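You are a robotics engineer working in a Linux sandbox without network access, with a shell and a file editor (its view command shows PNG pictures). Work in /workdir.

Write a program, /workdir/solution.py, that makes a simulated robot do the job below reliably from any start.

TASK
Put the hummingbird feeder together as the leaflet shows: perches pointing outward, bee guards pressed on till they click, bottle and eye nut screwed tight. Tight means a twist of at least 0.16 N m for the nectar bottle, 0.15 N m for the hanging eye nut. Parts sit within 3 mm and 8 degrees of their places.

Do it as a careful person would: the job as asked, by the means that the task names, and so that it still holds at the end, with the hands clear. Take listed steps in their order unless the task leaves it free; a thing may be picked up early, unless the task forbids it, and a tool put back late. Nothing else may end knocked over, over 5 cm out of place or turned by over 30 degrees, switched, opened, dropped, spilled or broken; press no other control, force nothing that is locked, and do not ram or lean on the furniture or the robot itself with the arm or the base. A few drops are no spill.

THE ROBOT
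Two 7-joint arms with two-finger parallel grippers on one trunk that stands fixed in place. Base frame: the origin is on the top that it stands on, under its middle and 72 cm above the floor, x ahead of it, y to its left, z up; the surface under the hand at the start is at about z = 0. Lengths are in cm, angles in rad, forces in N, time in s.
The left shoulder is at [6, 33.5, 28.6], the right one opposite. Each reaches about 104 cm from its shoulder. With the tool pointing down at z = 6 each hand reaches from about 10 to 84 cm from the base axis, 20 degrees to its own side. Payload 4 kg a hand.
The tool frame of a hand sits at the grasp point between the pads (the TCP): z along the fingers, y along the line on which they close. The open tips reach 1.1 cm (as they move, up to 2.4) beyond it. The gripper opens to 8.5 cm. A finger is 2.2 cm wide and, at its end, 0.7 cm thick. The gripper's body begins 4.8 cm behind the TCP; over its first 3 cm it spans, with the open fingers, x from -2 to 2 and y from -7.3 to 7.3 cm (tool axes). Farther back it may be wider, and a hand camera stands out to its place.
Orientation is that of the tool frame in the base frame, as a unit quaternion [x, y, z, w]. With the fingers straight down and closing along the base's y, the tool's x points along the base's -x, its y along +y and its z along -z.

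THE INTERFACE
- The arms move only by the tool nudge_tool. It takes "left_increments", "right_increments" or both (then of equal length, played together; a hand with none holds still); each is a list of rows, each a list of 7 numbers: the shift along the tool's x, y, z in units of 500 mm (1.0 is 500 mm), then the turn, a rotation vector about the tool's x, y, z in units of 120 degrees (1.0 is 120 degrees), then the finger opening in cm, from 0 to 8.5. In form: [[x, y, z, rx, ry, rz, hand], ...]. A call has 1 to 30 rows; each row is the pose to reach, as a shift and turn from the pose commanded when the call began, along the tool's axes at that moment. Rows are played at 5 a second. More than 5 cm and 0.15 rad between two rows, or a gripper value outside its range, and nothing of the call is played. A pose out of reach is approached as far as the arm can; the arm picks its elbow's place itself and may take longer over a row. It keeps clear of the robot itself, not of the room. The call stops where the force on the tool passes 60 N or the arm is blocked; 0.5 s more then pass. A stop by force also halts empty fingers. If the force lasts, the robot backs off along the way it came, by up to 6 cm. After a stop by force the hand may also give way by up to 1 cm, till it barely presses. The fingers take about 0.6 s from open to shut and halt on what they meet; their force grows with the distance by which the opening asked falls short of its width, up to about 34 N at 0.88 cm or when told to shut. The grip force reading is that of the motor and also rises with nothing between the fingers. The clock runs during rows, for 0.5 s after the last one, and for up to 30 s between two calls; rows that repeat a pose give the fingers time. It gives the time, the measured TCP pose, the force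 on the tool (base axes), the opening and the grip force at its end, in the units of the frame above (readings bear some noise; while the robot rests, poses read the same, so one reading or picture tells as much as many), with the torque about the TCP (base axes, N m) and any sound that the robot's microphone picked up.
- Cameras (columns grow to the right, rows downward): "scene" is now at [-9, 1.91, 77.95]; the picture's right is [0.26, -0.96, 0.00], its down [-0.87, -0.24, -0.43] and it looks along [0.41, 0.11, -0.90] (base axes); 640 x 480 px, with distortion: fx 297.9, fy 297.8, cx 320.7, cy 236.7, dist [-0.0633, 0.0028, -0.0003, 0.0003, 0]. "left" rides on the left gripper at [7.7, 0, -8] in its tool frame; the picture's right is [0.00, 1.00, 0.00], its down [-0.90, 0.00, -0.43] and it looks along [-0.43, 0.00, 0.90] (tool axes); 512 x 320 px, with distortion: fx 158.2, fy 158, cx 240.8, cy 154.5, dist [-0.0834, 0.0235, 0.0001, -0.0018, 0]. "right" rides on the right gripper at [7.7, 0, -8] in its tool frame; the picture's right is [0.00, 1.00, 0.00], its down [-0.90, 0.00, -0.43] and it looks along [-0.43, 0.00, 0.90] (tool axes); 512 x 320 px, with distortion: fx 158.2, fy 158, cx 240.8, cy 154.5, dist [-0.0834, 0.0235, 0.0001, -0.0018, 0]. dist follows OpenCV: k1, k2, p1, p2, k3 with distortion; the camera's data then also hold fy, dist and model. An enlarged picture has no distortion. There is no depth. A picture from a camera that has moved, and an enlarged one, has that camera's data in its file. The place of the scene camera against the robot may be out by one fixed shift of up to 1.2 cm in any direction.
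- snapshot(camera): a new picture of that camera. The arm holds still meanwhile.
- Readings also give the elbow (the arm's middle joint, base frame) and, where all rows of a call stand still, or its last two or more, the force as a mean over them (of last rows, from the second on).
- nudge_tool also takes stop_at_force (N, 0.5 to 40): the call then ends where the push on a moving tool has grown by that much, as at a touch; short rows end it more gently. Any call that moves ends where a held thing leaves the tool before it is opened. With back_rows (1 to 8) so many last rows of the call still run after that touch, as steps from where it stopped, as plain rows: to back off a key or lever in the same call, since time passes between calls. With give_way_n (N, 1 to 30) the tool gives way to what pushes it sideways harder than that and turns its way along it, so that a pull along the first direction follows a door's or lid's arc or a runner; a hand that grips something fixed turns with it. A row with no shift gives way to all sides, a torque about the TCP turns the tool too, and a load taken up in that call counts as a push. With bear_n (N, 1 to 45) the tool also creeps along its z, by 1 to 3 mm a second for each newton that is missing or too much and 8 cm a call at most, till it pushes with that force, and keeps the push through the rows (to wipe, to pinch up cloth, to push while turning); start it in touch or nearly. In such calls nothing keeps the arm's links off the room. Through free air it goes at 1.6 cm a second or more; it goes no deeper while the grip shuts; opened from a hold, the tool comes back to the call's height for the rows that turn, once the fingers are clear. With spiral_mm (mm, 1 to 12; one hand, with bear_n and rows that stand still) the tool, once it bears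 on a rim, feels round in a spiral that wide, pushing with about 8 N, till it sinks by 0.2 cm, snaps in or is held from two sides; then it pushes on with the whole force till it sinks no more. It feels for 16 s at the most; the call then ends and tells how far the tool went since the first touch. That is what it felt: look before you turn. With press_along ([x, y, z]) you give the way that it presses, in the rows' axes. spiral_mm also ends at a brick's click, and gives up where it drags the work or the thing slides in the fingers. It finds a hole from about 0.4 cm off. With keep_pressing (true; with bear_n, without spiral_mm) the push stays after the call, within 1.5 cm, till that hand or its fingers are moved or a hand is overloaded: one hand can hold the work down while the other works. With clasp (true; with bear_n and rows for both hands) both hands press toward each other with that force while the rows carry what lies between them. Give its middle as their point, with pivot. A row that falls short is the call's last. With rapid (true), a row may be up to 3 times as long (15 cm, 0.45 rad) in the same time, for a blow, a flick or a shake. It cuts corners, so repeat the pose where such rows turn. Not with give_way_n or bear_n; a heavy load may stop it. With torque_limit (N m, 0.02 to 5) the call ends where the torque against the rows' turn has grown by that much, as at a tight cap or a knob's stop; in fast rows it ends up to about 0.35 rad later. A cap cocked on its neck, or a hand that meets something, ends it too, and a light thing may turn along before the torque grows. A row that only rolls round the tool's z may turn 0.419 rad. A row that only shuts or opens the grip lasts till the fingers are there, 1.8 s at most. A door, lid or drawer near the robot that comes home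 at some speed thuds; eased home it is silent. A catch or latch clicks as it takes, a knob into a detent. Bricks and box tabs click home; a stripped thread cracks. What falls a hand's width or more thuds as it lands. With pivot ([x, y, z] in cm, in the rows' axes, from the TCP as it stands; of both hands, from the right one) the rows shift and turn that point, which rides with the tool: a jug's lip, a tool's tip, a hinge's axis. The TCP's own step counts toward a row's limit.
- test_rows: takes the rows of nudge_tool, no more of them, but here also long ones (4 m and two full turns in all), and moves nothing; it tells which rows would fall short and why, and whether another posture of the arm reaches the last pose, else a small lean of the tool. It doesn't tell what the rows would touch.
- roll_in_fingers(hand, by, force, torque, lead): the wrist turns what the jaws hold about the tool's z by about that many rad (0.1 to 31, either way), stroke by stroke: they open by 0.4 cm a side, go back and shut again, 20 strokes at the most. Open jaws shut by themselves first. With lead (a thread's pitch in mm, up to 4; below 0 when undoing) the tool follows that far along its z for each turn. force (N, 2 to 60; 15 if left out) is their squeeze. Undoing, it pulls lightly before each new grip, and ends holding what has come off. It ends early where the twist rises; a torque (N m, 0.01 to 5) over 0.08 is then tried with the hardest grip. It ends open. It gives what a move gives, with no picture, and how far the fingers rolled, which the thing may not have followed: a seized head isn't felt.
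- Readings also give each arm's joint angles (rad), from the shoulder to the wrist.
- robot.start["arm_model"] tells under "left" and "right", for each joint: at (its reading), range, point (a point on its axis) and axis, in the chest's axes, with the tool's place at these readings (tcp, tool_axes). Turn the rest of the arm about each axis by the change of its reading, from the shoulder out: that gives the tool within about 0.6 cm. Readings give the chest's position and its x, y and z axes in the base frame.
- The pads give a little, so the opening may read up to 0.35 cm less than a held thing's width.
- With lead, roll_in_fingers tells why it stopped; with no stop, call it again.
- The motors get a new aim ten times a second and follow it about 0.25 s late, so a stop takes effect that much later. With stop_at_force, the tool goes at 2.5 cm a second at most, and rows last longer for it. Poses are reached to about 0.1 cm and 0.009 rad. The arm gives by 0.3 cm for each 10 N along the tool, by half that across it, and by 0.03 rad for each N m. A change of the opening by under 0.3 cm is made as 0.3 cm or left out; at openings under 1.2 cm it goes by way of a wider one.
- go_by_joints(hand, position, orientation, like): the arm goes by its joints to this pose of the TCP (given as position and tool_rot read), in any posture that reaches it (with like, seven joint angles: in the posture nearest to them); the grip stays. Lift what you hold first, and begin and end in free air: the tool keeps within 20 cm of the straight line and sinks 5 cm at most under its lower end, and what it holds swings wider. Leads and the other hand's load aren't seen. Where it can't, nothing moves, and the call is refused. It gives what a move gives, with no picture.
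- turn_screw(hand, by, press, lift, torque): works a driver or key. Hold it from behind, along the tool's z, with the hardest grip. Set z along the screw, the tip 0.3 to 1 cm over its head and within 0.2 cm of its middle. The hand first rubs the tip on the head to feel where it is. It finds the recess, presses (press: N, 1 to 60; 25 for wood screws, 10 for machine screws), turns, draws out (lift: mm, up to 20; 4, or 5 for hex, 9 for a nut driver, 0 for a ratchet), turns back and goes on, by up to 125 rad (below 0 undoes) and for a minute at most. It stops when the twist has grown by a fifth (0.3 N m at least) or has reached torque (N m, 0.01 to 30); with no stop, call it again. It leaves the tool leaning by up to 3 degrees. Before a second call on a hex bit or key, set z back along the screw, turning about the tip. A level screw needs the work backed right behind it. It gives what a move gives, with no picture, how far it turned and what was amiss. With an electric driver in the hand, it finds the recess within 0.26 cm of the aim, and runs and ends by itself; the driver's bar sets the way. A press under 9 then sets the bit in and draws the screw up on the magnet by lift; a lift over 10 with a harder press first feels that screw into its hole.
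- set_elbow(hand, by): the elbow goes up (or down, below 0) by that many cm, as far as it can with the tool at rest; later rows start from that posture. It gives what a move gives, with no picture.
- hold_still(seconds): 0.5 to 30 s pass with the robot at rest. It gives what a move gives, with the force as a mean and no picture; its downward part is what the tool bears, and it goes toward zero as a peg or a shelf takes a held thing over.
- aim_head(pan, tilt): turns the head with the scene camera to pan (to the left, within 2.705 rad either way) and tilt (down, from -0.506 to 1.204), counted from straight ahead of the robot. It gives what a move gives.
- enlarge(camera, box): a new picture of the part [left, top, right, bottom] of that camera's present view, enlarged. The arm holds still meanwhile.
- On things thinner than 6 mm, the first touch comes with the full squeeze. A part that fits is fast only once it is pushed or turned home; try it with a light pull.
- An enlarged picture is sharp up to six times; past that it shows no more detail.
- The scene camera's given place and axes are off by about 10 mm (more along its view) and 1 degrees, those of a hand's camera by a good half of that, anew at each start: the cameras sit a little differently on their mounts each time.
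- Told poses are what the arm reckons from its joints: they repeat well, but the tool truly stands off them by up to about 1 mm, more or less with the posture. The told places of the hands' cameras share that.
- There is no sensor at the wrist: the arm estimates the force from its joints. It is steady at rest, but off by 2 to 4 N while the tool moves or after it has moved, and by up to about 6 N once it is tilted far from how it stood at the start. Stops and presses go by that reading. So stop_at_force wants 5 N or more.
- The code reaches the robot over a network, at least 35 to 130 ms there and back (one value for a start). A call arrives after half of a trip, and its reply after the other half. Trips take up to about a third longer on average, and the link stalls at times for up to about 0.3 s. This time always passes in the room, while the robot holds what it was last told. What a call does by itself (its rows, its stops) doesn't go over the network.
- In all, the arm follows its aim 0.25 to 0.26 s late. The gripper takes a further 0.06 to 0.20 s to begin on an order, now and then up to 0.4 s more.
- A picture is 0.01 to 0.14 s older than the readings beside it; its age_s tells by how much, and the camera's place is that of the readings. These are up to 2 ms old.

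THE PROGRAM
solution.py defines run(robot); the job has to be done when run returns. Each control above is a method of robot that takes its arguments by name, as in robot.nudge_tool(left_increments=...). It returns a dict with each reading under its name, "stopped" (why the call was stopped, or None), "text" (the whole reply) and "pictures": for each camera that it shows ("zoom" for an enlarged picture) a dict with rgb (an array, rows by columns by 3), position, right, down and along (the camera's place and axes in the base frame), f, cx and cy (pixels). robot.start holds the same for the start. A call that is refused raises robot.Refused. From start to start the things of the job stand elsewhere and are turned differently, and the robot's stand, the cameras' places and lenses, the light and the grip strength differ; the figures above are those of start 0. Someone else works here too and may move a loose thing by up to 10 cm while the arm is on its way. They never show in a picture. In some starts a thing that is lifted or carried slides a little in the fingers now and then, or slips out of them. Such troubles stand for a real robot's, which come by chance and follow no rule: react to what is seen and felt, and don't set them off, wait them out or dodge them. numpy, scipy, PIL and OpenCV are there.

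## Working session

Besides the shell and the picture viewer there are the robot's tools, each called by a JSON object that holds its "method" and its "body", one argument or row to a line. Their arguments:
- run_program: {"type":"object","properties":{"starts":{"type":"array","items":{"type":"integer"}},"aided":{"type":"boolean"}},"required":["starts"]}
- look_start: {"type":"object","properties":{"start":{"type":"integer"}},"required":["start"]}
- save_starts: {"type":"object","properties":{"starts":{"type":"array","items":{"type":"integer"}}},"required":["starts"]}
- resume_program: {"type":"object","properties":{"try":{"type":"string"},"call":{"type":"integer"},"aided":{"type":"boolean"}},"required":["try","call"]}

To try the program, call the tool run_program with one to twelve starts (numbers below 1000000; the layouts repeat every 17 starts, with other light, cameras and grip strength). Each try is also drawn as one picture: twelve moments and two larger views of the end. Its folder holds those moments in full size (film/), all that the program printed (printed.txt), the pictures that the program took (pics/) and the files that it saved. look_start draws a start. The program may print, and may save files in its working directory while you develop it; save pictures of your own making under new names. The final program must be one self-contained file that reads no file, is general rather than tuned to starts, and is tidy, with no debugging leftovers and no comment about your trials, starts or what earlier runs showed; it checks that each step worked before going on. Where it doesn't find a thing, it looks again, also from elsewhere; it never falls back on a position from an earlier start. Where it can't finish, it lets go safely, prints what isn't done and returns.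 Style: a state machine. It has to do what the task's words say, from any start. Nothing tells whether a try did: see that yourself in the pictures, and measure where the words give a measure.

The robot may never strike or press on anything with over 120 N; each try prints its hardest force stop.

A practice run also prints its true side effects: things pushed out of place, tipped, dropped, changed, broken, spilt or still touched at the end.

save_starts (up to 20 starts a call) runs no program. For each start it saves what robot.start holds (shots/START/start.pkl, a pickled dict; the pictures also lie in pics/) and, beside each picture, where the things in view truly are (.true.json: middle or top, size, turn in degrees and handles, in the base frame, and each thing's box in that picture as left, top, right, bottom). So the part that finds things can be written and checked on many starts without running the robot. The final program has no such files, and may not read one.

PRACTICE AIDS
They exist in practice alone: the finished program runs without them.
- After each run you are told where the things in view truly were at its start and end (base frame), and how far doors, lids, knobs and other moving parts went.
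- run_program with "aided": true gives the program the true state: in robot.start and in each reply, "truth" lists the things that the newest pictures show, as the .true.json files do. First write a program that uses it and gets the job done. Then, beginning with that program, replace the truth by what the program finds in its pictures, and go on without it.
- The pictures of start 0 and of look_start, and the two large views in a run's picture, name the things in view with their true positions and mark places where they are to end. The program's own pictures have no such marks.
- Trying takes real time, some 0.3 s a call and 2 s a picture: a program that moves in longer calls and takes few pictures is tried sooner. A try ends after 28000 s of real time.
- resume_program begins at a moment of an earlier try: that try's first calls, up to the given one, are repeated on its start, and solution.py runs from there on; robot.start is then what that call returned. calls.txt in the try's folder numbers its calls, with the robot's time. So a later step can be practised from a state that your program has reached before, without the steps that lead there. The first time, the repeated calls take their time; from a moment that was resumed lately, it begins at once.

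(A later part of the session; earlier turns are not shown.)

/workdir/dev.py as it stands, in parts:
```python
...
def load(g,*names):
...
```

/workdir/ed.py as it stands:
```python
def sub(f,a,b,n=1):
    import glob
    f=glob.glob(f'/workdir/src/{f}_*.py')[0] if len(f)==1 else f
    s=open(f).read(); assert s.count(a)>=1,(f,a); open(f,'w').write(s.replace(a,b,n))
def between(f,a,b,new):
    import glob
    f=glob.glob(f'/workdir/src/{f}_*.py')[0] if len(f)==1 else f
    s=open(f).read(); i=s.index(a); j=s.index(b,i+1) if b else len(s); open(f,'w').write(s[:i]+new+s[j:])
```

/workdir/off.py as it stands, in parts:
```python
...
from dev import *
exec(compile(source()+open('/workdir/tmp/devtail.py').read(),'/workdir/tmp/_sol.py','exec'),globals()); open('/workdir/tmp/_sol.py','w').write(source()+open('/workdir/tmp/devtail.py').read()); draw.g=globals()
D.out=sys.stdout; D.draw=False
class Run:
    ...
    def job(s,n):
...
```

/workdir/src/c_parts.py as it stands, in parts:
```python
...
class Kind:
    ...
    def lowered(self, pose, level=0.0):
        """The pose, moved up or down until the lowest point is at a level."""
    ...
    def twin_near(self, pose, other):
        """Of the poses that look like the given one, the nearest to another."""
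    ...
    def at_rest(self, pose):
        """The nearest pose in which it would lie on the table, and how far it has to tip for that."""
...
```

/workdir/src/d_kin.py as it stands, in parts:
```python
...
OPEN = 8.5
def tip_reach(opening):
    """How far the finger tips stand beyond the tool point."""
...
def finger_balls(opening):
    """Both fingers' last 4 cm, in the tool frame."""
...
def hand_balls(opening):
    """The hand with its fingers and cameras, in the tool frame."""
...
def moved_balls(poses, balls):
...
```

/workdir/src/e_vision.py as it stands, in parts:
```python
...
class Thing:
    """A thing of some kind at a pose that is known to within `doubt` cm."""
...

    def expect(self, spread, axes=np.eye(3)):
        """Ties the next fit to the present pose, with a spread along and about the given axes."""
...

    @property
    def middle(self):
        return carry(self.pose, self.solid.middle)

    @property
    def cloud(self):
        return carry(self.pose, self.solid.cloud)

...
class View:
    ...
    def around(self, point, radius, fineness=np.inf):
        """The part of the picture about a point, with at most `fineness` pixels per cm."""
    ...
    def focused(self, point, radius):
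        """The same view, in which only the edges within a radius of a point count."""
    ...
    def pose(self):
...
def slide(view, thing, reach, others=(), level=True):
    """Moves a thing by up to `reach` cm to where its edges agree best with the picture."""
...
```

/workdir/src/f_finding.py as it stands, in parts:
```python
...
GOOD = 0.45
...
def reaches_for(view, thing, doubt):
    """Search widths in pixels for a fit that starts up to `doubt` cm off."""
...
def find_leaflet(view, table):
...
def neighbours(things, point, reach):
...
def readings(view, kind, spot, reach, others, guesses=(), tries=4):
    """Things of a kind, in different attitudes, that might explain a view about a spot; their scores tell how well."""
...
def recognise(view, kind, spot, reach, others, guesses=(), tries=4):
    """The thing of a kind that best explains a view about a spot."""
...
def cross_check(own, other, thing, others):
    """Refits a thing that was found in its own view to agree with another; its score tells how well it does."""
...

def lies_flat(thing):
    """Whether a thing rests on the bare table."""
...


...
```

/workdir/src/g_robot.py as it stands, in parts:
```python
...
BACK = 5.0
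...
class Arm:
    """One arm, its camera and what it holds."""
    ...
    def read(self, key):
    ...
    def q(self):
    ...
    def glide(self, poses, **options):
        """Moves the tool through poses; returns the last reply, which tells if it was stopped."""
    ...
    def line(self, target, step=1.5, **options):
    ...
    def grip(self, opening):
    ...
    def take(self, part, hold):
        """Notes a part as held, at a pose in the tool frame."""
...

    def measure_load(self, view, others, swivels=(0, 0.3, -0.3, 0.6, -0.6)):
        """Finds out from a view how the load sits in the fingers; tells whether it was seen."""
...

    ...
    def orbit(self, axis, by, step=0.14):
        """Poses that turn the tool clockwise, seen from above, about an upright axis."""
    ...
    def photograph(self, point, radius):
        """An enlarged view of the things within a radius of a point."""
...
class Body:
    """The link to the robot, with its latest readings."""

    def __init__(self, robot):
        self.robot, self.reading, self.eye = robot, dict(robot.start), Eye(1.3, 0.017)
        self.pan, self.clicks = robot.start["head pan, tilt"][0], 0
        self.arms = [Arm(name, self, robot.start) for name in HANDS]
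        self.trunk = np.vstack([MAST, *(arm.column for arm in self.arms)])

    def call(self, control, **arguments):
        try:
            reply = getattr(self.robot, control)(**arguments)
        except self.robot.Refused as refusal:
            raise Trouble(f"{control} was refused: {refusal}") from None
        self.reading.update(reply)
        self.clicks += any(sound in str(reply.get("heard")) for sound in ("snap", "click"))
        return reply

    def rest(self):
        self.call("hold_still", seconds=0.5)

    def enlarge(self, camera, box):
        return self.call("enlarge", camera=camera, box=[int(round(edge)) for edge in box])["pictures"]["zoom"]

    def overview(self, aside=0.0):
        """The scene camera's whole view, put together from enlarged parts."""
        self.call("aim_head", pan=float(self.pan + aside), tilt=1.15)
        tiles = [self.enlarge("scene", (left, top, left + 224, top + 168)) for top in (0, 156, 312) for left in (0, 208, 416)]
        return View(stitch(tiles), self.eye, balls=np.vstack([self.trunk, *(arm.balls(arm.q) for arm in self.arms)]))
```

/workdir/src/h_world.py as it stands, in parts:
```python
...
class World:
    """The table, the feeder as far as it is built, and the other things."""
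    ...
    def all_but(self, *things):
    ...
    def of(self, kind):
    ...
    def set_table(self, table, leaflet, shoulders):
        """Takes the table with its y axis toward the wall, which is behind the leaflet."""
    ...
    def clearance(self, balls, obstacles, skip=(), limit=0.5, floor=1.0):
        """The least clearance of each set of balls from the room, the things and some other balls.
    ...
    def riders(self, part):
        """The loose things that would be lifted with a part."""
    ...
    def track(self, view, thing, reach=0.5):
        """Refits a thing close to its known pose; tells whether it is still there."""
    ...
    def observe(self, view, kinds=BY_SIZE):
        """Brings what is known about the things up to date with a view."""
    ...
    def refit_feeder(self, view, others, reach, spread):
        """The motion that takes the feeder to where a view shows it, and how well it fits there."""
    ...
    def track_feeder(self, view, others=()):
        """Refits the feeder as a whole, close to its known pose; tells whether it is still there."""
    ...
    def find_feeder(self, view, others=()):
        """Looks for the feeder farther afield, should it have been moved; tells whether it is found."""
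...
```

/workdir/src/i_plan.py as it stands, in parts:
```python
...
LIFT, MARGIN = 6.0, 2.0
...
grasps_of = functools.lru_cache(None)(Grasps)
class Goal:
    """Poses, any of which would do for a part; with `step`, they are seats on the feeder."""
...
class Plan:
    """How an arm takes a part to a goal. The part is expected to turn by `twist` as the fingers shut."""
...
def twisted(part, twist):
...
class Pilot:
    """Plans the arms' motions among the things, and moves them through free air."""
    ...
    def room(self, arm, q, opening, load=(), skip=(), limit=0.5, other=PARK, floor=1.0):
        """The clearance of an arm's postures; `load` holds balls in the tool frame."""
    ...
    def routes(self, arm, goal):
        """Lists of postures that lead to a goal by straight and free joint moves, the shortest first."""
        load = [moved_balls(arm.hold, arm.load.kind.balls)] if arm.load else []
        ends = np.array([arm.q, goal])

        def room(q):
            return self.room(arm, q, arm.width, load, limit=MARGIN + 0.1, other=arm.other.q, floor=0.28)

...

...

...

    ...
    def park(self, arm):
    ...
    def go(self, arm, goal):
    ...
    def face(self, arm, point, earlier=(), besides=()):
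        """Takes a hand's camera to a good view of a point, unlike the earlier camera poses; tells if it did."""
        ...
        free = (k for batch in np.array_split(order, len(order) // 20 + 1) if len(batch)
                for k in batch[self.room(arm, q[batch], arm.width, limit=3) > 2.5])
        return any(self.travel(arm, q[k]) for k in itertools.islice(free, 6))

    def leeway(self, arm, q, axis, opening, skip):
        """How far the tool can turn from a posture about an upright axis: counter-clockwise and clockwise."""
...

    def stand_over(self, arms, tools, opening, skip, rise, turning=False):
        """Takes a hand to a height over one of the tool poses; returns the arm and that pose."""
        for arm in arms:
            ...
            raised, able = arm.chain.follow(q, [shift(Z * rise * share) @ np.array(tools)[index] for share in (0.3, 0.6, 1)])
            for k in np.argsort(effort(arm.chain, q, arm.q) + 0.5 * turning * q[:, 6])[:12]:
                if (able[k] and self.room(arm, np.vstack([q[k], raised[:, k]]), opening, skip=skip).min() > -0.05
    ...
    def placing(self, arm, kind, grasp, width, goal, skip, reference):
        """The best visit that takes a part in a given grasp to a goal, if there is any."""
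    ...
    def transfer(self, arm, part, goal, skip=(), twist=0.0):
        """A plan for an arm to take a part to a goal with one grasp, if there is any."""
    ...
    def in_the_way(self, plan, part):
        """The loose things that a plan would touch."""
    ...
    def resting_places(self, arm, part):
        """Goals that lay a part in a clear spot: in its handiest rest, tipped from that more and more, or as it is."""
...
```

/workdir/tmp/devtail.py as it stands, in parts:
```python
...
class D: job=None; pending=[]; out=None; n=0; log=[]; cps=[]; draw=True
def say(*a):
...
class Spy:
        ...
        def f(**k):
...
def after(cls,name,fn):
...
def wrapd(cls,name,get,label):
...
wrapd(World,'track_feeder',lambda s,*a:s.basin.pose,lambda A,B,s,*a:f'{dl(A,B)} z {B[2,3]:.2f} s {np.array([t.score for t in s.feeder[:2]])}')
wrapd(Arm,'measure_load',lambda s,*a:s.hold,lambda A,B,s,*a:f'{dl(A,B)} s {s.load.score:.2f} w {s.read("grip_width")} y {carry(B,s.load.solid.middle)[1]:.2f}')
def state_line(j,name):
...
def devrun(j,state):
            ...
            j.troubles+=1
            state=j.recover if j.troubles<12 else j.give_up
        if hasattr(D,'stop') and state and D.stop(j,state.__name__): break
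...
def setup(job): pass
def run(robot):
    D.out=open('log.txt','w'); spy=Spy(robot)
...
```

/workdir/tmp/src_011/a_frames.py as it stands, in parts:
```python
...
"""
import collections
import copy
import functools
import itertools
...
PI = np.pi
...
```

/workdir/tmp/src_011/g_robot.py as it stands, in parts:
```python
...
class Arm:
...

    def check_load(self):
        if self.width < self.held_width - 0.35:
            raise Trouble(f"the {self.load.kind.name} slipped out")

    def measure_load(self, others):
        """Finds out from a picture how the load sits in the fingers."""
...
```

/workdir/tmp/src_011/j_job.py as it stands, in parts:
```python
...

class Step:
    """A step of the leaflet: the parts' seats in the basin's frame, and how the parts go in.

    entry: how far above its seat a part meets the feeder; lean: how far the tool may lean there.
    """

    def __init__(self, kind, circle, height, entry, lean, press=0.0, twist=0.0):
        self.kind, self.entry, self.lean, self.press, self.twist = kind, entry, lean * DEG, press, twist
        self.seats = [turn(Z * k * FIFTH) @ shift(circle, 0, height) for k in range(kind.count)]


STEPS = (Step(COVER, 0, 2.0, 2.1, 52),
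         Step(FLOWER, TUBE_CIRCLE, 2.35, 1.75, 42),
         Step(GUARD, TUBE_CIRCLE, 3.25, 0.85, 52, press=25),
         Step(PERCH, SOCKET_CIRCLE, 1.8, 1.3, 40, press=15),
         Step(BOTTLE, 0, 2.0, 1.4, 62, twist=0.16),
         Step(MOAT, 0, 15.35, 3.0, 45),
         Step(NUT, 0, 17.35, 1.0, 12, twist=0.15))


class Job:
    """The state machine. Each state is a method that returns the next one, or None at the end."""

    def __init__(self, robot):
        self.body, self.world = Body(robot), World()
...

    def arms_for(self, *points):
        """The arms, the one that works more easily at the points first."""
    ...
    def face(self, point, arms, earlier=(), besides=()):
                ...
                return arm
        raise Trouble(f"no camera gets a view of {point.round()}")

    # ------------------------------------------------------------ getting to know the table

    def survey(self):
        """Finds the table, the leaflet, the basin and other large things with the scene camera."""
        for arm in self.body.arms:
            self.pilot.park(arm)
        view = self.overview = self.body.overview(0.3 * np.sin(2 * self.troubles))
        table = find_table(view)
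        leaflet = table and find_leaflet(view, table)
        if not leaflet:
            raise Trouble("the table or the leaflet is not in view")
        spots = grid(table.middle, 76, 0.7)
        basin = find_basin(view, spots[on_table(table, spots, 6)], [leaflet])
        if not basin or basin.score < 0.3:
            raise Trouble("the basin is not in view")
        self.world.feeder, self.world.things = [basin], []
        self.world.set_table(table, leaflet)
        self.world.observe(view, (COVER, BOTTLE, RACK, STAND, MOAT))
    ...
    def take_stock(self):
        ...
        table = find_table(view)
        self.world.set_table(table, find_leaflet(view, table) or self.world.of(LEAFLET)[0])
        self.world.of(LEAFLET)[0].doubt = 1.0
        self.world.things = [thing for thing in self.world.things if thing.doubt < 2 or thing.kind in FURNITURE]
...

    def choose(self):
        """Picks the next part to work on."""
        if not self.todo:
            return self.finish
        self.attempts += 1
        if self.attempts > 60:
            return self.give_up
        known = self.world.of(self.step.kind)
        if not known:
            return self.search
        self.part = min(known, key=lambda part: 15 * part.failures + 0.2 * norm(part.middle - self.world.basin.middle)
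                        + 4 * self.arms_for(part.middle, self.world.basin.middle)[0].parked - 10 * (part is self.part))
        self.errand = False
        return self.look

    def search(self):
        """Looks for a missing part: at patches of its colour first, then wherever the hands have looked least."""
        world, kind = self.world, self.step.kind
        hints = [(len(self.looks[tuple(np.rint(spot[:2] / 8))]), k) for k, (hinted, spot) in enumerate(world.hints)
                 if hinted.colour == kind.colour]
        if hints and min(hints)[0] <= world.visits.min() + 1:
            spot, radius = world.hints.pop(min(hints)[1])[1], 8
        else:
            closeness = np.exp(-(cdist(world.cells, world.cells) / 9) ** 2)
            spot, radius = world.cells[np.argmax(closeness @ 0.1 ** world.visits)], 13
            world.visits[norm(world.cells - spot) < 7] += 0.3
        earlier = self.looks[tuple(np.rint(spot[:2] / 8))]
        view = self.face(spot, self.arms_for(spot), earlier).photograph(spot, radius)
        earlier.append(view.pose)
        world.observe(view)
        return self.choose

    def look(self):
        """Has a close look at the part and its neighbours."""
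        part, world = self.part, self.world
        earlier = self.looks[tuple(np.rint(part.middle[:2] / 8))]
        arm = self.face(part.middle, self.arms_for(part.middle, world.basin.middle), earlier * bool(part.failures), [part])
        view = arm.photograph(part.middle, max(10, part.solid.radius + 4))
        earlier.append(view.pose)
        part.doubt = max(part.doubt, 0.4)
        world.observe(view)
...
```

```bash
cd /workdir && python - <<'E'
from ed import *
sub('i','0.5 * turning * q[:, 6]','0.5 * bool(turning) * q[:, 6]')
sub('i','''    def stand_over(self, arms, tools, opening, skip, rise, turning=False):
        """Takes a hand to a height over one of the tool poses; returns the arm and that pose."""''','''    def stand_over(self, arms, tools, opening, skip, rise, turning=0.0):
        """Takes a hand to a height over one of the tool poses, with room for turning; returns the arm and that pose."""''')
sub('i','''        load = [moved_balls(arm.hold, arm.load.kind.balls)] if arm.load else []
        ends =''','''        ends =''')
sub('i','self.room(arm, q, arm.width, load, limit=MARGIN','self.room(arm, q, arm.width, arm.cargo, limit=MARGIN')
sub('i','self.room(arm, q[batch], arm.width, limit=3)','self.room(arm, q[batch], arm.width, arm.cargo, limit=3)')
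sub('g','''    @property
    def lost_load''','''    @property
    def cargo(self):
        """The balls that stand for the load in the tool frame, in a list that is empty without a load."""
        return [moved_balls(self.hold, self.load.kind.balls)] if self.load else []

    @property
    def lost_load''')
sub('a','import collections\n','import collections\nimport contextlib\n')
between('j','class Step:','class Job:','''class Step:
    """A step of the leaflet: the parts' seats in the basin's frame, and how the parts go in.

    entry: how far above its seat a part meets the feeder.
    rest: how far above its seat it stands before it is pressed or screwed home.
    lean: how far the tool may lean there, in degrees.
    wrench: for a screwed part, the height of the finger tips on it and its width there.
    """

    def __init__(self, kind, circle, height, entry, lean, rest=0.0, wrench=None):
        self.kind, self.entry, self.lean, self.rest, self.wrench = kind, entry, lean * DEG, rest, wrench
        self.seats = [turn(Z * k * FIFTH) @ shift(circle, 0, height) for k in range(kind.count)]


STEPS = (Step(COVER, 0, 2.0, 2.1, 52),
         Step(FLOWER, TUBE_CIRCLE, 2.4, 1.7, 42),
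         Step(GUARD, TUBE_CIRCLE, 3.35, 0.85, 52, rest=0.2),
         Step(PERCH, SOCKET_CIRCLE, 1.8, 1.2, 40),
         Step(BOTTLE, 0, 2.0, 1.4, 62, rest=0.7, wrench=(10.7, 5.6)),
         Step(MOAT, 0, 15.4, 3.0, 45),
         Step(NUT, 0, 17.4, 1.0, 12, rest=0.5, wrench=(1.7, 0.47)))


''')
between('j','    def __init__(self, robot):','    def arms_for(','''    def __init__(self, robot):
        self.body, self.world = Body(robot), World()
        self.pilot = Pilot(self.body, self.world)
        self.todo = [(step, seat) for step in STEPS for seat in step.seats]
        self.part = self.plan = self.overview = None
        self.errand = self.fast = self.ready = False
        self.count, self.troubles = collections.Counter(), 0
        self.looks = collections.defaultdict(list)

    def run(self, state):
        while state:
            try:
                state = state()
            except Trouble as trouble:
                print("Trouble:", trouble)
                self.troubles += 1
                state = self.recover if self.troubles < 25 else self.give_up

    def tried(self, what):
        """Counts a try, and tells how many there were since the last part went home."""
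        self.count[what] += 1
        return self.count[what]

    @property
    def step(self):
        return self.todo[0][0]

    def seats(self):
        """The empty seats of the present step, in the base frame."""
        return [self.world.basin.pose @ seat for step, seat in self.todo if step is self.step]

    def seat_goal(self):
        return Goal([seat @ twin for seat in self.seats() for twin in self.step.kind.twins], self.step)

    def seat_near(self, pose):
        return self.step.kind.twin_near(min(self.seats(), key=lambda seat: gap(seat, pose)[0]), pose)

''')
sub('j','''        raise Trouble(f"no camera gets a view of {point.round()}")
''','''        raise Trouble(f"no camera gets a view of {point.round()}")

    def looks_at(self, point):
        """The camera poses from which a place was looked at before."""
        return self.looks[tuple(np.rint(point[:2] / 8))]

    def sight_feeder(self, arm):
        """Makes sure of the feeder's pose, looking from elsewhere if need be; tells whether the arm stayed put."""
        basin, others, earlier = self.world.basin, [arm.load] if arm.load else [], []
        if self.world.track_feeder(arm.photograph(basin.middle, 11), others):
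            return True
        while not self.world.find_feeder(arm.photograph(basin.middle, 30), others):
            earlier.append(arm.pose @ arm.mount)
            if len(earlier) > 4:
                raise Trouble("the feeder is not to be found")
            self.face(basin.middle + 12 * Z, [arm], earlier, self.world.feeder)
        return not earlier
''')
sub('j','self.world.set_table(table, leaflet)','self.world.set_table(table, leaflet, [arm.chain.shoulder for arm in self.body.arms])')
sub('j','self.world.set_table(table, find_leaflet(view, table) or self.world.of(LEAFLET)[0])','''leaflet = find_leaflet(view, table) or self.world.of(LEAFLET)[0]
        self.world.set_table(table, leaflet, [arm.chain.shoulder for arm in self.body.arms])''')
sub('j','self.world.of(LEAFLET)[0].doubt = 1.0','leaflet.doubt, self.ready = 1.0, True')
between('j','    def choose(self):','def run(robot)','''    def choose(self):
        """Picks the next part to work on."""
        if not self.todo:
            return self.finish
        if self.tried("choice") > 80:
            return self.give_up
        known = self.world.of(self.step.kind)
        if not known:
            return self.resurvey if self.tried("search") % 12 == 4 else self.search
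        self.part = min(known, key=lambda part: 15 * part.failures + 0.2 * norm(part.middle - self.world.basin.middle)
                        + 4 * self.arms_for(part.middle, self.world.basin.middle)[0].parked - 10 * (part is self.part))
        self.errand = False
        return self.look

    def resurvey(self):
        """Has another look over the whole table."""
        for arm in self.body.arms:
            self.pilot.park(arm)
        self.world.observe(self.body.overview(0.4 * np.sin(2 * self.tried("survey") - 2)))
        return self.choose

    def search(self):
        """Looks for a missing part: at patches of its colour first, then wherever the hands have looked least."""
        world, kind = self.world, self.step.kind
        hints = [(len(self.looks_at(spot)), -k) for k, (hinted, spot) in enumerate(world.hints) if hinted.colour == kind.colour]
        if hints and min(hints)[0] <= world.visits.min() + 1:
            spot, radius = world.hints.pop(-min(hints)[1])[1], 9
        else:
            closeness = np.exp(-(cdist(world.cells, world.cells) / 9) ** 2)
            spot, radius = world.cells[np.argmax(closeness @ 0.1 ** world.visits)], 13
            world.visits[norm(world.cells - spot) < 7] += 0.3
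        self.look_about(spot, radius, self.arms_for(spot), self.looks_at(spot))
        return self.choose

    def look_about(self, point, radius, arms, earlier, besides=()):
        """Brings what is known about a place up to date; returns the arm that looked."""
        arm = self.face(point, arms, earlier, besides)
        self.body.rest()
        view = arm.photograph(point, radius)
        self.looks_at(point).append(view.pose)
        self.world.observe(view)
        return arm

    def look(self):
        """Has a close look at the part and its neighbours, from two sides if its pose is in doubt."""
        part, world, size = self.part, self.world, self.part.solid.radius
        part.doubt = max(part.doubt, 0.4)
        arm = self.look_about(part.middle, max(10, size + 4), self.arms_for(part.middle, world.basin.middle),
                              self.looks_at(part.middle) * bool(part.failures), [part])
        if part not in world.things:
            return self.choose
        if size < 4:
            first, others = arm.photograph(part.middle, size + 2), neighbours(world.all_but(part), part.middle, 12)
            found = recognise(first, part.kind, part.middle, 0.5, others, [part.pose], 5)
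            if found.score > 0.8 * GOOD and (part.kind is PERCH or found.score < 0.65 or not lies_flat(found)):
                self.face(found.middle, [arm], [first.pose], [part])
                self.body.rest()
                second = arm.photograph(found.middle, size + 3)
                found = best_of_both(first, second, found, others)
            if found.score < GOOD:
                world.things.remove(part)
                world.hints.append((part.kind, part.middle))
                return self.choose
            part.pose, part.score, part.doubt = found.pose, found.score, 0.15
        return self.make_plan

    def make_plan(self):
        """Plans to take the part to its seat; failing that, to clear the way or to lay it down more handily."""
        part, pilot, goal = self.part, self.pilot, self.seat_goal()
        arms = self.arms_for(part.middle, self.world.basin.middle)

        def seat(skip=()):
            return None if self.errand else next(filter(None, (pilot.transfer(arm, part, goal, skip) for arm in arms)), None)

        blockers = self.world.riders(part)
        for attempt in (seat, functools.partial(pilot.set_aside, arms, part)):
            if not blockers:
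                self.plan = attempt()
                if self.plan:
                    return self.pick
                bold = attempt(self.world.loose)
                blockers = pilot.in_the_way(bold, part) if bold else []
        part.failures += 1
        if not blockers or self.tried("errand") > 15:
            return self.choose
        self.part = min(blockers, key=lambda thing: thing.failures)
        self.errand = self.part.kind is not self.step.kind
        return self.look

    def pick(self):
        """Goes to the part, makes sure that it is still there, grips it and lifts it."""
        part, plan, arm = self.part, self.plan, self.plan.arm
        arm.grip(plan.pick.opening)
        self.pilot.go(arm, plan.pick.backed)
        self.body.rest()
        planned = part.pose
        there = self.world.track(arm.photograph(part.middle, part.solid.radius + 1), part)
        if not there or np.greater(gap(planned, part.kind.twin_near(part.pose, planned)), (0.45, 0.2)).any():
            part.failures += 1
            return self.choose if self.tried("pick") > 20 else self.make_plan if there else self.look
        part.pose = part.kind.twin_near(part.pose, planned)
        tool = twisted(part, plan.twist) @ plan.grasp
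        tips = moved_balls(tool, finger_balls(plan.width))
        tool = shift(Z * max(0.0, part.cloud[:, 2].min() + 0.1 - (tips[:, 2] - tips[:, 3]).min())) @ tool
        arm.line(tool @ shift(0, 0, -2.5))
        if arm.line(tool, 0.3, stop_at_force=9)["stopped"]:
            arm.line(tool @ shift(0, 0, -BACK))
            raise Trouble(f"the fingers met something on the way to the {part.kind.name}")
        arm.grip(0)
        if not max(plan.width - 0.55, 0.15) < arm.width < plan.width + 0.4:
            arm.grip(plan.pick.opening)
            arm.line(tool @ shift(0, 0, -BACK))
            raise Trouble(f"the grip on the {part.kind.name} is not as planned")
        self.world.things.remove(part)
        arm.take(part, inverse(arm.pose) @ twisted(part, plan.twist))
        self.count["replan"] = 0
        arm.line(shift(Z * LIFT) @ arm.pose)
        return self.carry

    def carry(self):
        """Takes the part to where it hovers near its goal, and checks the grip on it and the goal."""
        part, plan, arm = self.part, self.plan, self.plan.arm
        arm.check_load()
        self.pilot.go(arm, plan.place.raised)
        self.body.rest()
        arm.check_load()
        view = arm.photograph(carry(arm.pose @ arm.hold, part.solid.middle), part.solid.radius + 1)
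        seen = arm.measure_load(view, self.world.all_but())
        if not plan.goal.step:
            return self.set_down
        if not seen:
            self.count["replan"] += 3
            return self.replan
        stayed = self.sight_feeder(arm)
        change = gap(self.seat_near(plan.end) @ inverse(arm.hold), plan.place.tool)
        return self.insert if stayed and np.less(change, (0.7, 0.17)).all() else self.replan

    def replan(self):
        """Plans anew where to take the held part: to a seat if that is still the aim, else to a clear spot."""
        part, plan, arm = self.part, self.plan, self.plan.arm
        part.pose, grasp = plan.pick.tool @ arm.hold, inverse(arm.hold)
        seats = [self.seat_goal()] if self.tried("replan") < 4 and plan.goal.step else []
        for goal in itertools.chain(seats, self.pilot.resting_places(arm, part)):
            place = self.pilot.placing(arm, part.kind, grasp, plan.width, goal, (), arm.q)
            if place:
                self.plan = Plan(arm, grasp, plan.width, 0.0, goal, plan.pick, place)
                return self.carry
        raise Trouble(f"there is no place for the {part.kind.name}")

    def set_down(self):
        """Lowers the part onto the table and lets go."""
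        part, plan, arm = self.part, self.plan, self.plan.arm
        tool = part.kind.lowered(plan.end) @ inverse(arm.hold)
        if (gap(tool, plan.place.tool)[1] > 0.2
                or self.world.clearance(moved_balls(tool, hand_balls(arm.width)), self.body.trunk) < -0.05):
            tool = plan.place.tool
        tips = moved_balls(tool, finger_balls(arm.width))
        height = min(carry(tool @ arm.hold, part.solid.points)[:, 2].min(), (tips[:, 2] - tips[:, 3]).min())
        arm.line(shift(Z * (1.5 - height)) @ tool)
        arm.line(shift(Z * (-0.02 - height)) @ tool, 0.2, stop_at_force=7)
        arm.release(plan.place.opening)
        part.pose, part.doubt, part.failures = part.kind.at_rest(part.pose)[0], 1.0, 0
        self.world.things.append(part)
        return self.choose

    def aim(self, seat):
        """Measures the held part and the opening below it in one picture; returns the tool's pose for the seat."""
        part, arm, world = self.part, self.plan.arm, self.world
        self.body.rest()
        mouth = seat[:3, 3] + Z * (self.step.entry - 0.5)
        view = arm.photograph(mouth + Z * 1.5, min(part.solid.radius + 2.5, 8))
        arm.measure_load(view, world.all_but(), (0,))
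        if part.kind is not COVER:
            motion, score, _ = world.refit_feeder(view.focused(mouth, 2.8), [part], 0.4, SLIDING)
            if score > 0.4:
                seat = motion @ seat
        return seat @ inverse(arm.hold)

    def insert(self):
        """Lowers the part onto its seat, feeling for the opening if it catches, and lets go."""
        part, plan, arm, step = self.part, self.plan, self.plan.arm, self.step
        seat, clicks = self.seat_near(plan.end), self.body.clicks
        for spiral in (3, 4, 5):
            arm.line(shift(Z * (step.entry + 2.5)) @ seat @ inverse(arm.hold))
            tool = self.aim(seat)
            caught = tool[2, 3] + min(step.rest + 0.4, (step.rest + step.entry) / 2)
            arm.line(shift(Z * (step.entry + 0.6)) @ tool, 1.0)
            arm.line(shift(Z * (step.rest - 0.35)) @ tool, 0.15, stop_at_force=7)
            arm.check_load()
            if part.kind is GUARD or arm.pose[2, 3] > caught:
                arm.bear(20 if part.kind is GUARD else 9, spiral_mm=spiral)
            self.fast = self.body.clicks > clicks if part.kind is GUARD else not step.wrench
            if arm.pose[2, 3] < caught or self.body.clicks > clicks:
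                arm.release(plan.place.opening)
                part.pose, part.doubt = shift(Z * step.rest * (not self.fast)) @ seat, 0.1
                self.world.feeder.append(part)
                return self.verify
            arm.line(shift(Z * (step.entry + 1)) @ arm.pose, 0.7)
            arm.check_load()
            self.world.track_feeder(arm.photograph(self.world.basin.middle, 11), [part])
            seat = self.seat_near(seat)
        self.count["replan"] += 3
        raise Trouble(f"the {part.kind.name} does not go onto its seat")

    def verify(self):
        """Checks in a picture that the part is on its seat, and goes on to fasten it if it needs that."""
        part, world = self.part, self.world
        arm = next(arm for arm in self.body.arms if not arm.parked)
        self.body.rest()
        self.sight_feeder(arm)
        if not self.is_seated(arm, part) and not self.is_seated(self.face(part.middle, [arm], [arm.pose @ arm.mount], world.feeder), part):
            return self.reject
        if not self.fast:
            return self.screw if self.step.wrench else self.press
        self.todo.pop(int(np.argmin([gap(seat, part.pose)[0] for seat in self.seats()])))
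        self.count.clear()
        return self.choose

    def is_seated(self, arm, part):
        """Whether a picture shows a part of the feeder where it should be."""
        view = arm.photograph(part.middle, part.solid.radius + 1.5)
        trial, others = Thing(part.kind, part.pose), self.world.all_but(part)
        view = view.around(part.middle, part.solid.radius + 1, 60 / part.solid.radius + 10)
        slide(view, trial, 0.3, others)
        fit([trial.expect(SNUG)], [view], reaches_for(view, trial, 0.2), others)
        distance, twist = gap(part.kind.twin_near(trial.pose, part.pose), part.pose)
        return trial.score > 0.4 and trial.seen > 0.25 and distance < 0.4 and twist < 7 * DEG

    def reject(self):
        """Counts a part that is not properly on its seat among the loose ones again."""
        part = self.part
        self.world.feeder.remove(part)
        self.world.things.append(part)
        self.world.hints.append((part.kind, part.middle))
        part.doubt, part.failures = 1.0, part.failures + 1
        return self.look

    def press(self):
        """Pushes a bee guard home with the shut finger tips."""
        part, clicks = self.part, self.body.clicks
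        if self.tried("press") % 3 == 0:
            return self.reject
        top = shift(part.pose[:3, 3] + Z * (part.solid.high[2] + tip_reach(0)))
        arm, tool = self.pilot.stand_over(self.arms_for(part.middle), [top @ pointing(k * PI / 4) for k in range(8)], 0, [part], 4)
        self.body.rest()
        before = part.middle
        self.world.track_feeder(arm.photograph(self.world.basin.middle, 11))
        tool = shift(part.middle - before) @ tool
        arm.line(shift(Z * 0.6) @ tool, 1.0)
        arm.bear(28, [arm.pose] * 12)
        arm.line(shift(Z * BACK) @ tool)
        arm.grip(3)
        self.fast = self.body.clicks > clicks
        part.pose = shift(-Z * self.step.rest * self.fast) @ part.pose
        return self.verify

    def screw(self):
        """Turns the part stroke by stroke until it is tight, bearing down so that the feeder stands still."""
        part, world, (tips, width) = self.part, self.world, self.step.wrench
        opening, period = (8.0, 0.15) if part.kind is BOTTLE else (3.6, PI)
        above = shift(0, 0, tips + tip_reach(width)) @ pointing(PI / 2)
        tools = [self.seat_near(part.pose) @ twin @ above for twin in part.kind.twins]
        arm, tool = self.pilot.stand_over(self.arms_for(part.middle), tools, opening, [part], 8, max(period + 0.3, 1.5))
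        for stroke in range(16):
            self.body.rest()
            if not self.sight_feeder(arm):
                return self.screw
            axis = part.pose[:3, 3]
            tool = shift(*(axis - tool[:3, 3])[:2], 0) @ tool
            if arm.line(tool, 0.5, stop_at_force=9)["stopped"]:
                arm.line(shift(Z * 8) @ tool)
                raise Trouble(f"the fingers met something on the way to the {part.kind.name}")
            back, ahead = self.pilot.leeway(arm, arm.q, axis, opening, [part])
            back = np.floor(max(back - 0.1, 0) / period) * period
            if back and ahead < 3:
                arm.glide(arm.orbit(axis, -back, 0.14))
            arm.grip(0)
            gripped, start = abs(arm.width - width) < 0.4, arm.pose
            self.fast = gripped and self.twist(arm, axis, min(ahead + back * (ahead < 3), 4.1))
            arm.grip(opening)
            tool = turn_about(Z * rotvec(arm.pose[:3, :3] @ tool[:3, :3].T)[2], axis) @ tool
            part.pose = turn_about(Z * rotvec(arm.pose[:3, :3] @ start[:3, :3].T)[2], axis) @ part.pose
            if self.fast or not gripped:
                break
        arm.line(shift(Z * 8) @ tool)
        if not self.fast:
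            raise Trouble(f"the {part.kind.name} does not get tight")
        part.pose = self.seat_near(part.pose)
        return self.verify

    def recover(self):
        """After trouble: gets the arms clear, and goes on from how things stand."""
        for arm in self.body.arms:
            if arm.lost_load:
                lost, arm.load = arm.load, None
                spot = carry(arm.pose @ arm.hold, lost.solid.middle) * (1, 1, 0) + Z
                self.world.hints.append((lost.kind, spot))
                arm.grip(arm.held_width + 1)
                arm.line(shift(Z * 4) @ arm.pose, stop_at_force=10)
                self.look_about(spot, 14, [arm, arm.other], ())
                return self.choose
            if self.pilot.room(arm, arm.q[None], arm.width, arm.cargo, other=arm.other.q)[0] < 0:
                arm.line(shift(Z * 4) @ arm.pose, 0.7, stop_at_force=10)
        if not self.ready:
            return self.survey
        if any(arm.load for arm in self.body.arms):
            return self.replan
        if self.part in self.world.feeder and len(self.world.feeder) + len(self.todo) > self.total:
            return self.verify
        if self.part:
            self.part.failures += 1
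        return self.choose

    def finish(self):
        for arm in self.body.arms:
            self.pilot.park(arm)

    def give_up(self):
        """Lets go safely, gets the hands out of the way and tells what is not done."""
        for arm in self.body.arms:
            with contextlib.suppress(Trouble):
                if arm.load:
                    drop = carry(arm.pose @ arm.hold, arm.load.solid.points)[:, 2].min()
                    arm.line(shift(-Z * drop) @ arm.pose, 0.5, stop_at_force=7)
                    arm.release(min(arm.width + 1.5, OPEN))
                self.pilot.park(arm)
        print("Not done:", ", ".join(step.kind.name for step, _ in self.todo))


''')
sub('j','''if self.part in self.world.feeder and len(self.world.feeder) + len(self.todo) > self.total:''','''if self.part in self.world.feeder:''')
sub('j','''        self.count.clear()
''','''        self.count.clear()
        self.part = None
''')
sub('g','''    def measure_load(''','''    def check_load(self):
        if self.lost_load:
            raise Trouble(f"the {self.load.kind.name} slipped out of the fingers")

    def measure_load(''')
sub('f','''def lies_flat(''','''def best_of_both(first, second, found, others):
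    """The reading of a found thing that best explains two views of it."""
    checked = []
    for own, other, reach in ((first, second, 0.5), (second, first, 2.0)):
        things = list(readings(own, found.kind, found.middle, reach, others, [found.pose] * (own is first), 5))
        checked += [cross_check(own, other, thing, others) for thing in sorted(things, key=lambda thing: -thing.score)[:3]]
    return max(checked, key=lambda thing: thing.score)


def lies_flat(''')
sub('tmp/devtail.py','j.troubles<12','j.troubles<getattr(D,"most",8)')
sub('tmp/devtail.py','''wrapd(Arm,'measure_load',lambda s,*a:s.hold,''','''after(World,'refit_feeder',lambda r,t,s,v,o,reach,spread:spread is SLIDING and say('    local',carry(r[0],v.focus[0])-v.focus[0],r[1],r[2]))
def rd(arm,tag):
    say('    ',D.n,tag,'p',arm.pose[:3,3],'q7',arm.q[6],'F',arm.read('contact_force'),'T',np.array2string(arm.read('ft_torque'),precision=3),'w',arm.read('grip_width'))
def dz(arm):
    j=D.job
    if arm.load and j.plan.goal.step and D.state=='insert': return (arm.pose@arm.hold)[:3,3]-j.seat_near(j.plan.end)[:3,3]
_bear=Arm.bear
def bear(s,force,poses=(),**k):
    a=dz(s); r=_bear(s,force,poses,**k)
    if 'spiral_mm' in k: say('    spiral',a,'->',dz(s))
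    return r
Arm.bear=bear
_rel=Arm.release
def release(s,o):
    if dz(s) is not None: say('    release at',dz(s))
    _rel(s,o)
Arm.release=release
_fit=fit
def fit(things,*a,**k):
    _fit(things,*a,**k); D.lastfit=things[0]
after(Job,'is_seated',lambda r,t,s,arm,part:say('  ',D.n,'seated',r,dl(part.pose,part.kind.twin_near(D.lastfit.pose,part.pose)),'s',D.lastfit.score,'seen',D.lastfit.seen))
wrapd(Arm,'measure_load',lambda s,*a:s.hold,''')
E
cat > tmp/x3.py <<'E'
def setup(job):
    job.todo=[(st,se) for st in STEPS for se in st.seats[:1]]
def twist(self,arm,axis,span):
    rd(arm,'shut'); p0=arm.pose; T0=arm.read('ft_torque')[2]
    r=arm.bear(11,arm.orbit(axis,span),torque_limit=0.1); rd(arm,f'stroke {-rotvec(arm.pose[:3,:3]@p0[:3,:3].T)[2]%(2*PI):.2f} of {span:.2f}')
    if not r['stopped']: return False
    self.body.rest(); rd(arm,'rest'); arm.photograph(self.world.basin.middle,11)
    y0=heading(self.world.basin.pose)
    for k in range(14):
        if arm.q[6]>2.9: return False
        p0=arm.pose; arm.bear(11,[turn_about(-Z*0.06,axis)@p0]*3,keep_pressing=True); rd(arm,'more')
        if k%3==2:
            self.world.track_feeder(arm.photograph(self.world.basin.middle,11))
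            if abs(heading(self.world.basin.pose)-y0)>0.05: break
        if abs(arm.read('ft_torque')[2]-T0)>0.55: break
    return abs(arm.read('ft_torque')[2]-T0)>0.12
Job.twist=twist
E
python build.py tmp/x3.py; cat > tmp/t2.py <<'E'
exec(open('off.py').read())
for k in PARTS:
    t=time.process_time(); g=grasps_of(k); print(k.name,len(g.tools),g.exact.sum(),round(time.process_time()-t,1),np.unique(g.widths,return_counts=True))
R=Run('011_start0')
for a,b in ((49,52),(52,55),(55,59),(59,49)):
    j=R.job(49); v1,_=R.view(a); v2,_=R.view(b); others=[t for t in j.world.all_but() if t.kind is RACK]
    t=time.process_time(); f=recognise(v1,PERCH,np.array([25.6,31.6,1.2]),.7,others,[],5); g=best_of_both(v1,v2,f,others); print(att(f.pose),round(f.score,2),'->',att(g.pose),round(g.score,2),g.cloud[:,2].min().round(2),round(time.process_time()-t,1))
E
python tmp/t2.py
```

```text
2623 lines
cover 2380 2380 6.4 (array([4.6]), array([2380]))
flower 19620 19620 2.2 (array([3.6]), array([19620]))
bee guard 32256 32256 3.7 (array([1.7]), array([32256]))
perch 8524 3152 2.8 (array([0.5 , 1.3 , 4.35]), array([1380, 3152, 3992]))
bottle 32624 32624 5.6 (array([5.6]), array([32624]))
ant moat 24048 24048 2.1 (array([5.3]), array([24048]))
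eye nut 11810 1484 1.8 (array([0.47, 2.37, 2.87]), array([1484, 6318, 4008]))
[26.62 31.07  2.15] tilt 175 0.62 -> [26.88 30.92  1.3 ] tilt 4 0.8 0.09 4.7
[26.91 30.95  1.22] tilt 5 0.78 -> [26.86 30.88  1.38] tilt 5 0.83 0.17 4.8
[26.85 31.02  1.22] tilt 5 0.71 -> [26.86 30.97  1.27] tilt 5 0.79 0.05 6.3
[26.75 31.06  1.12] tilt 68 0.53 -> [26.8  30.99  1.15] tilt 6 0.75 -0.07 5.0
```

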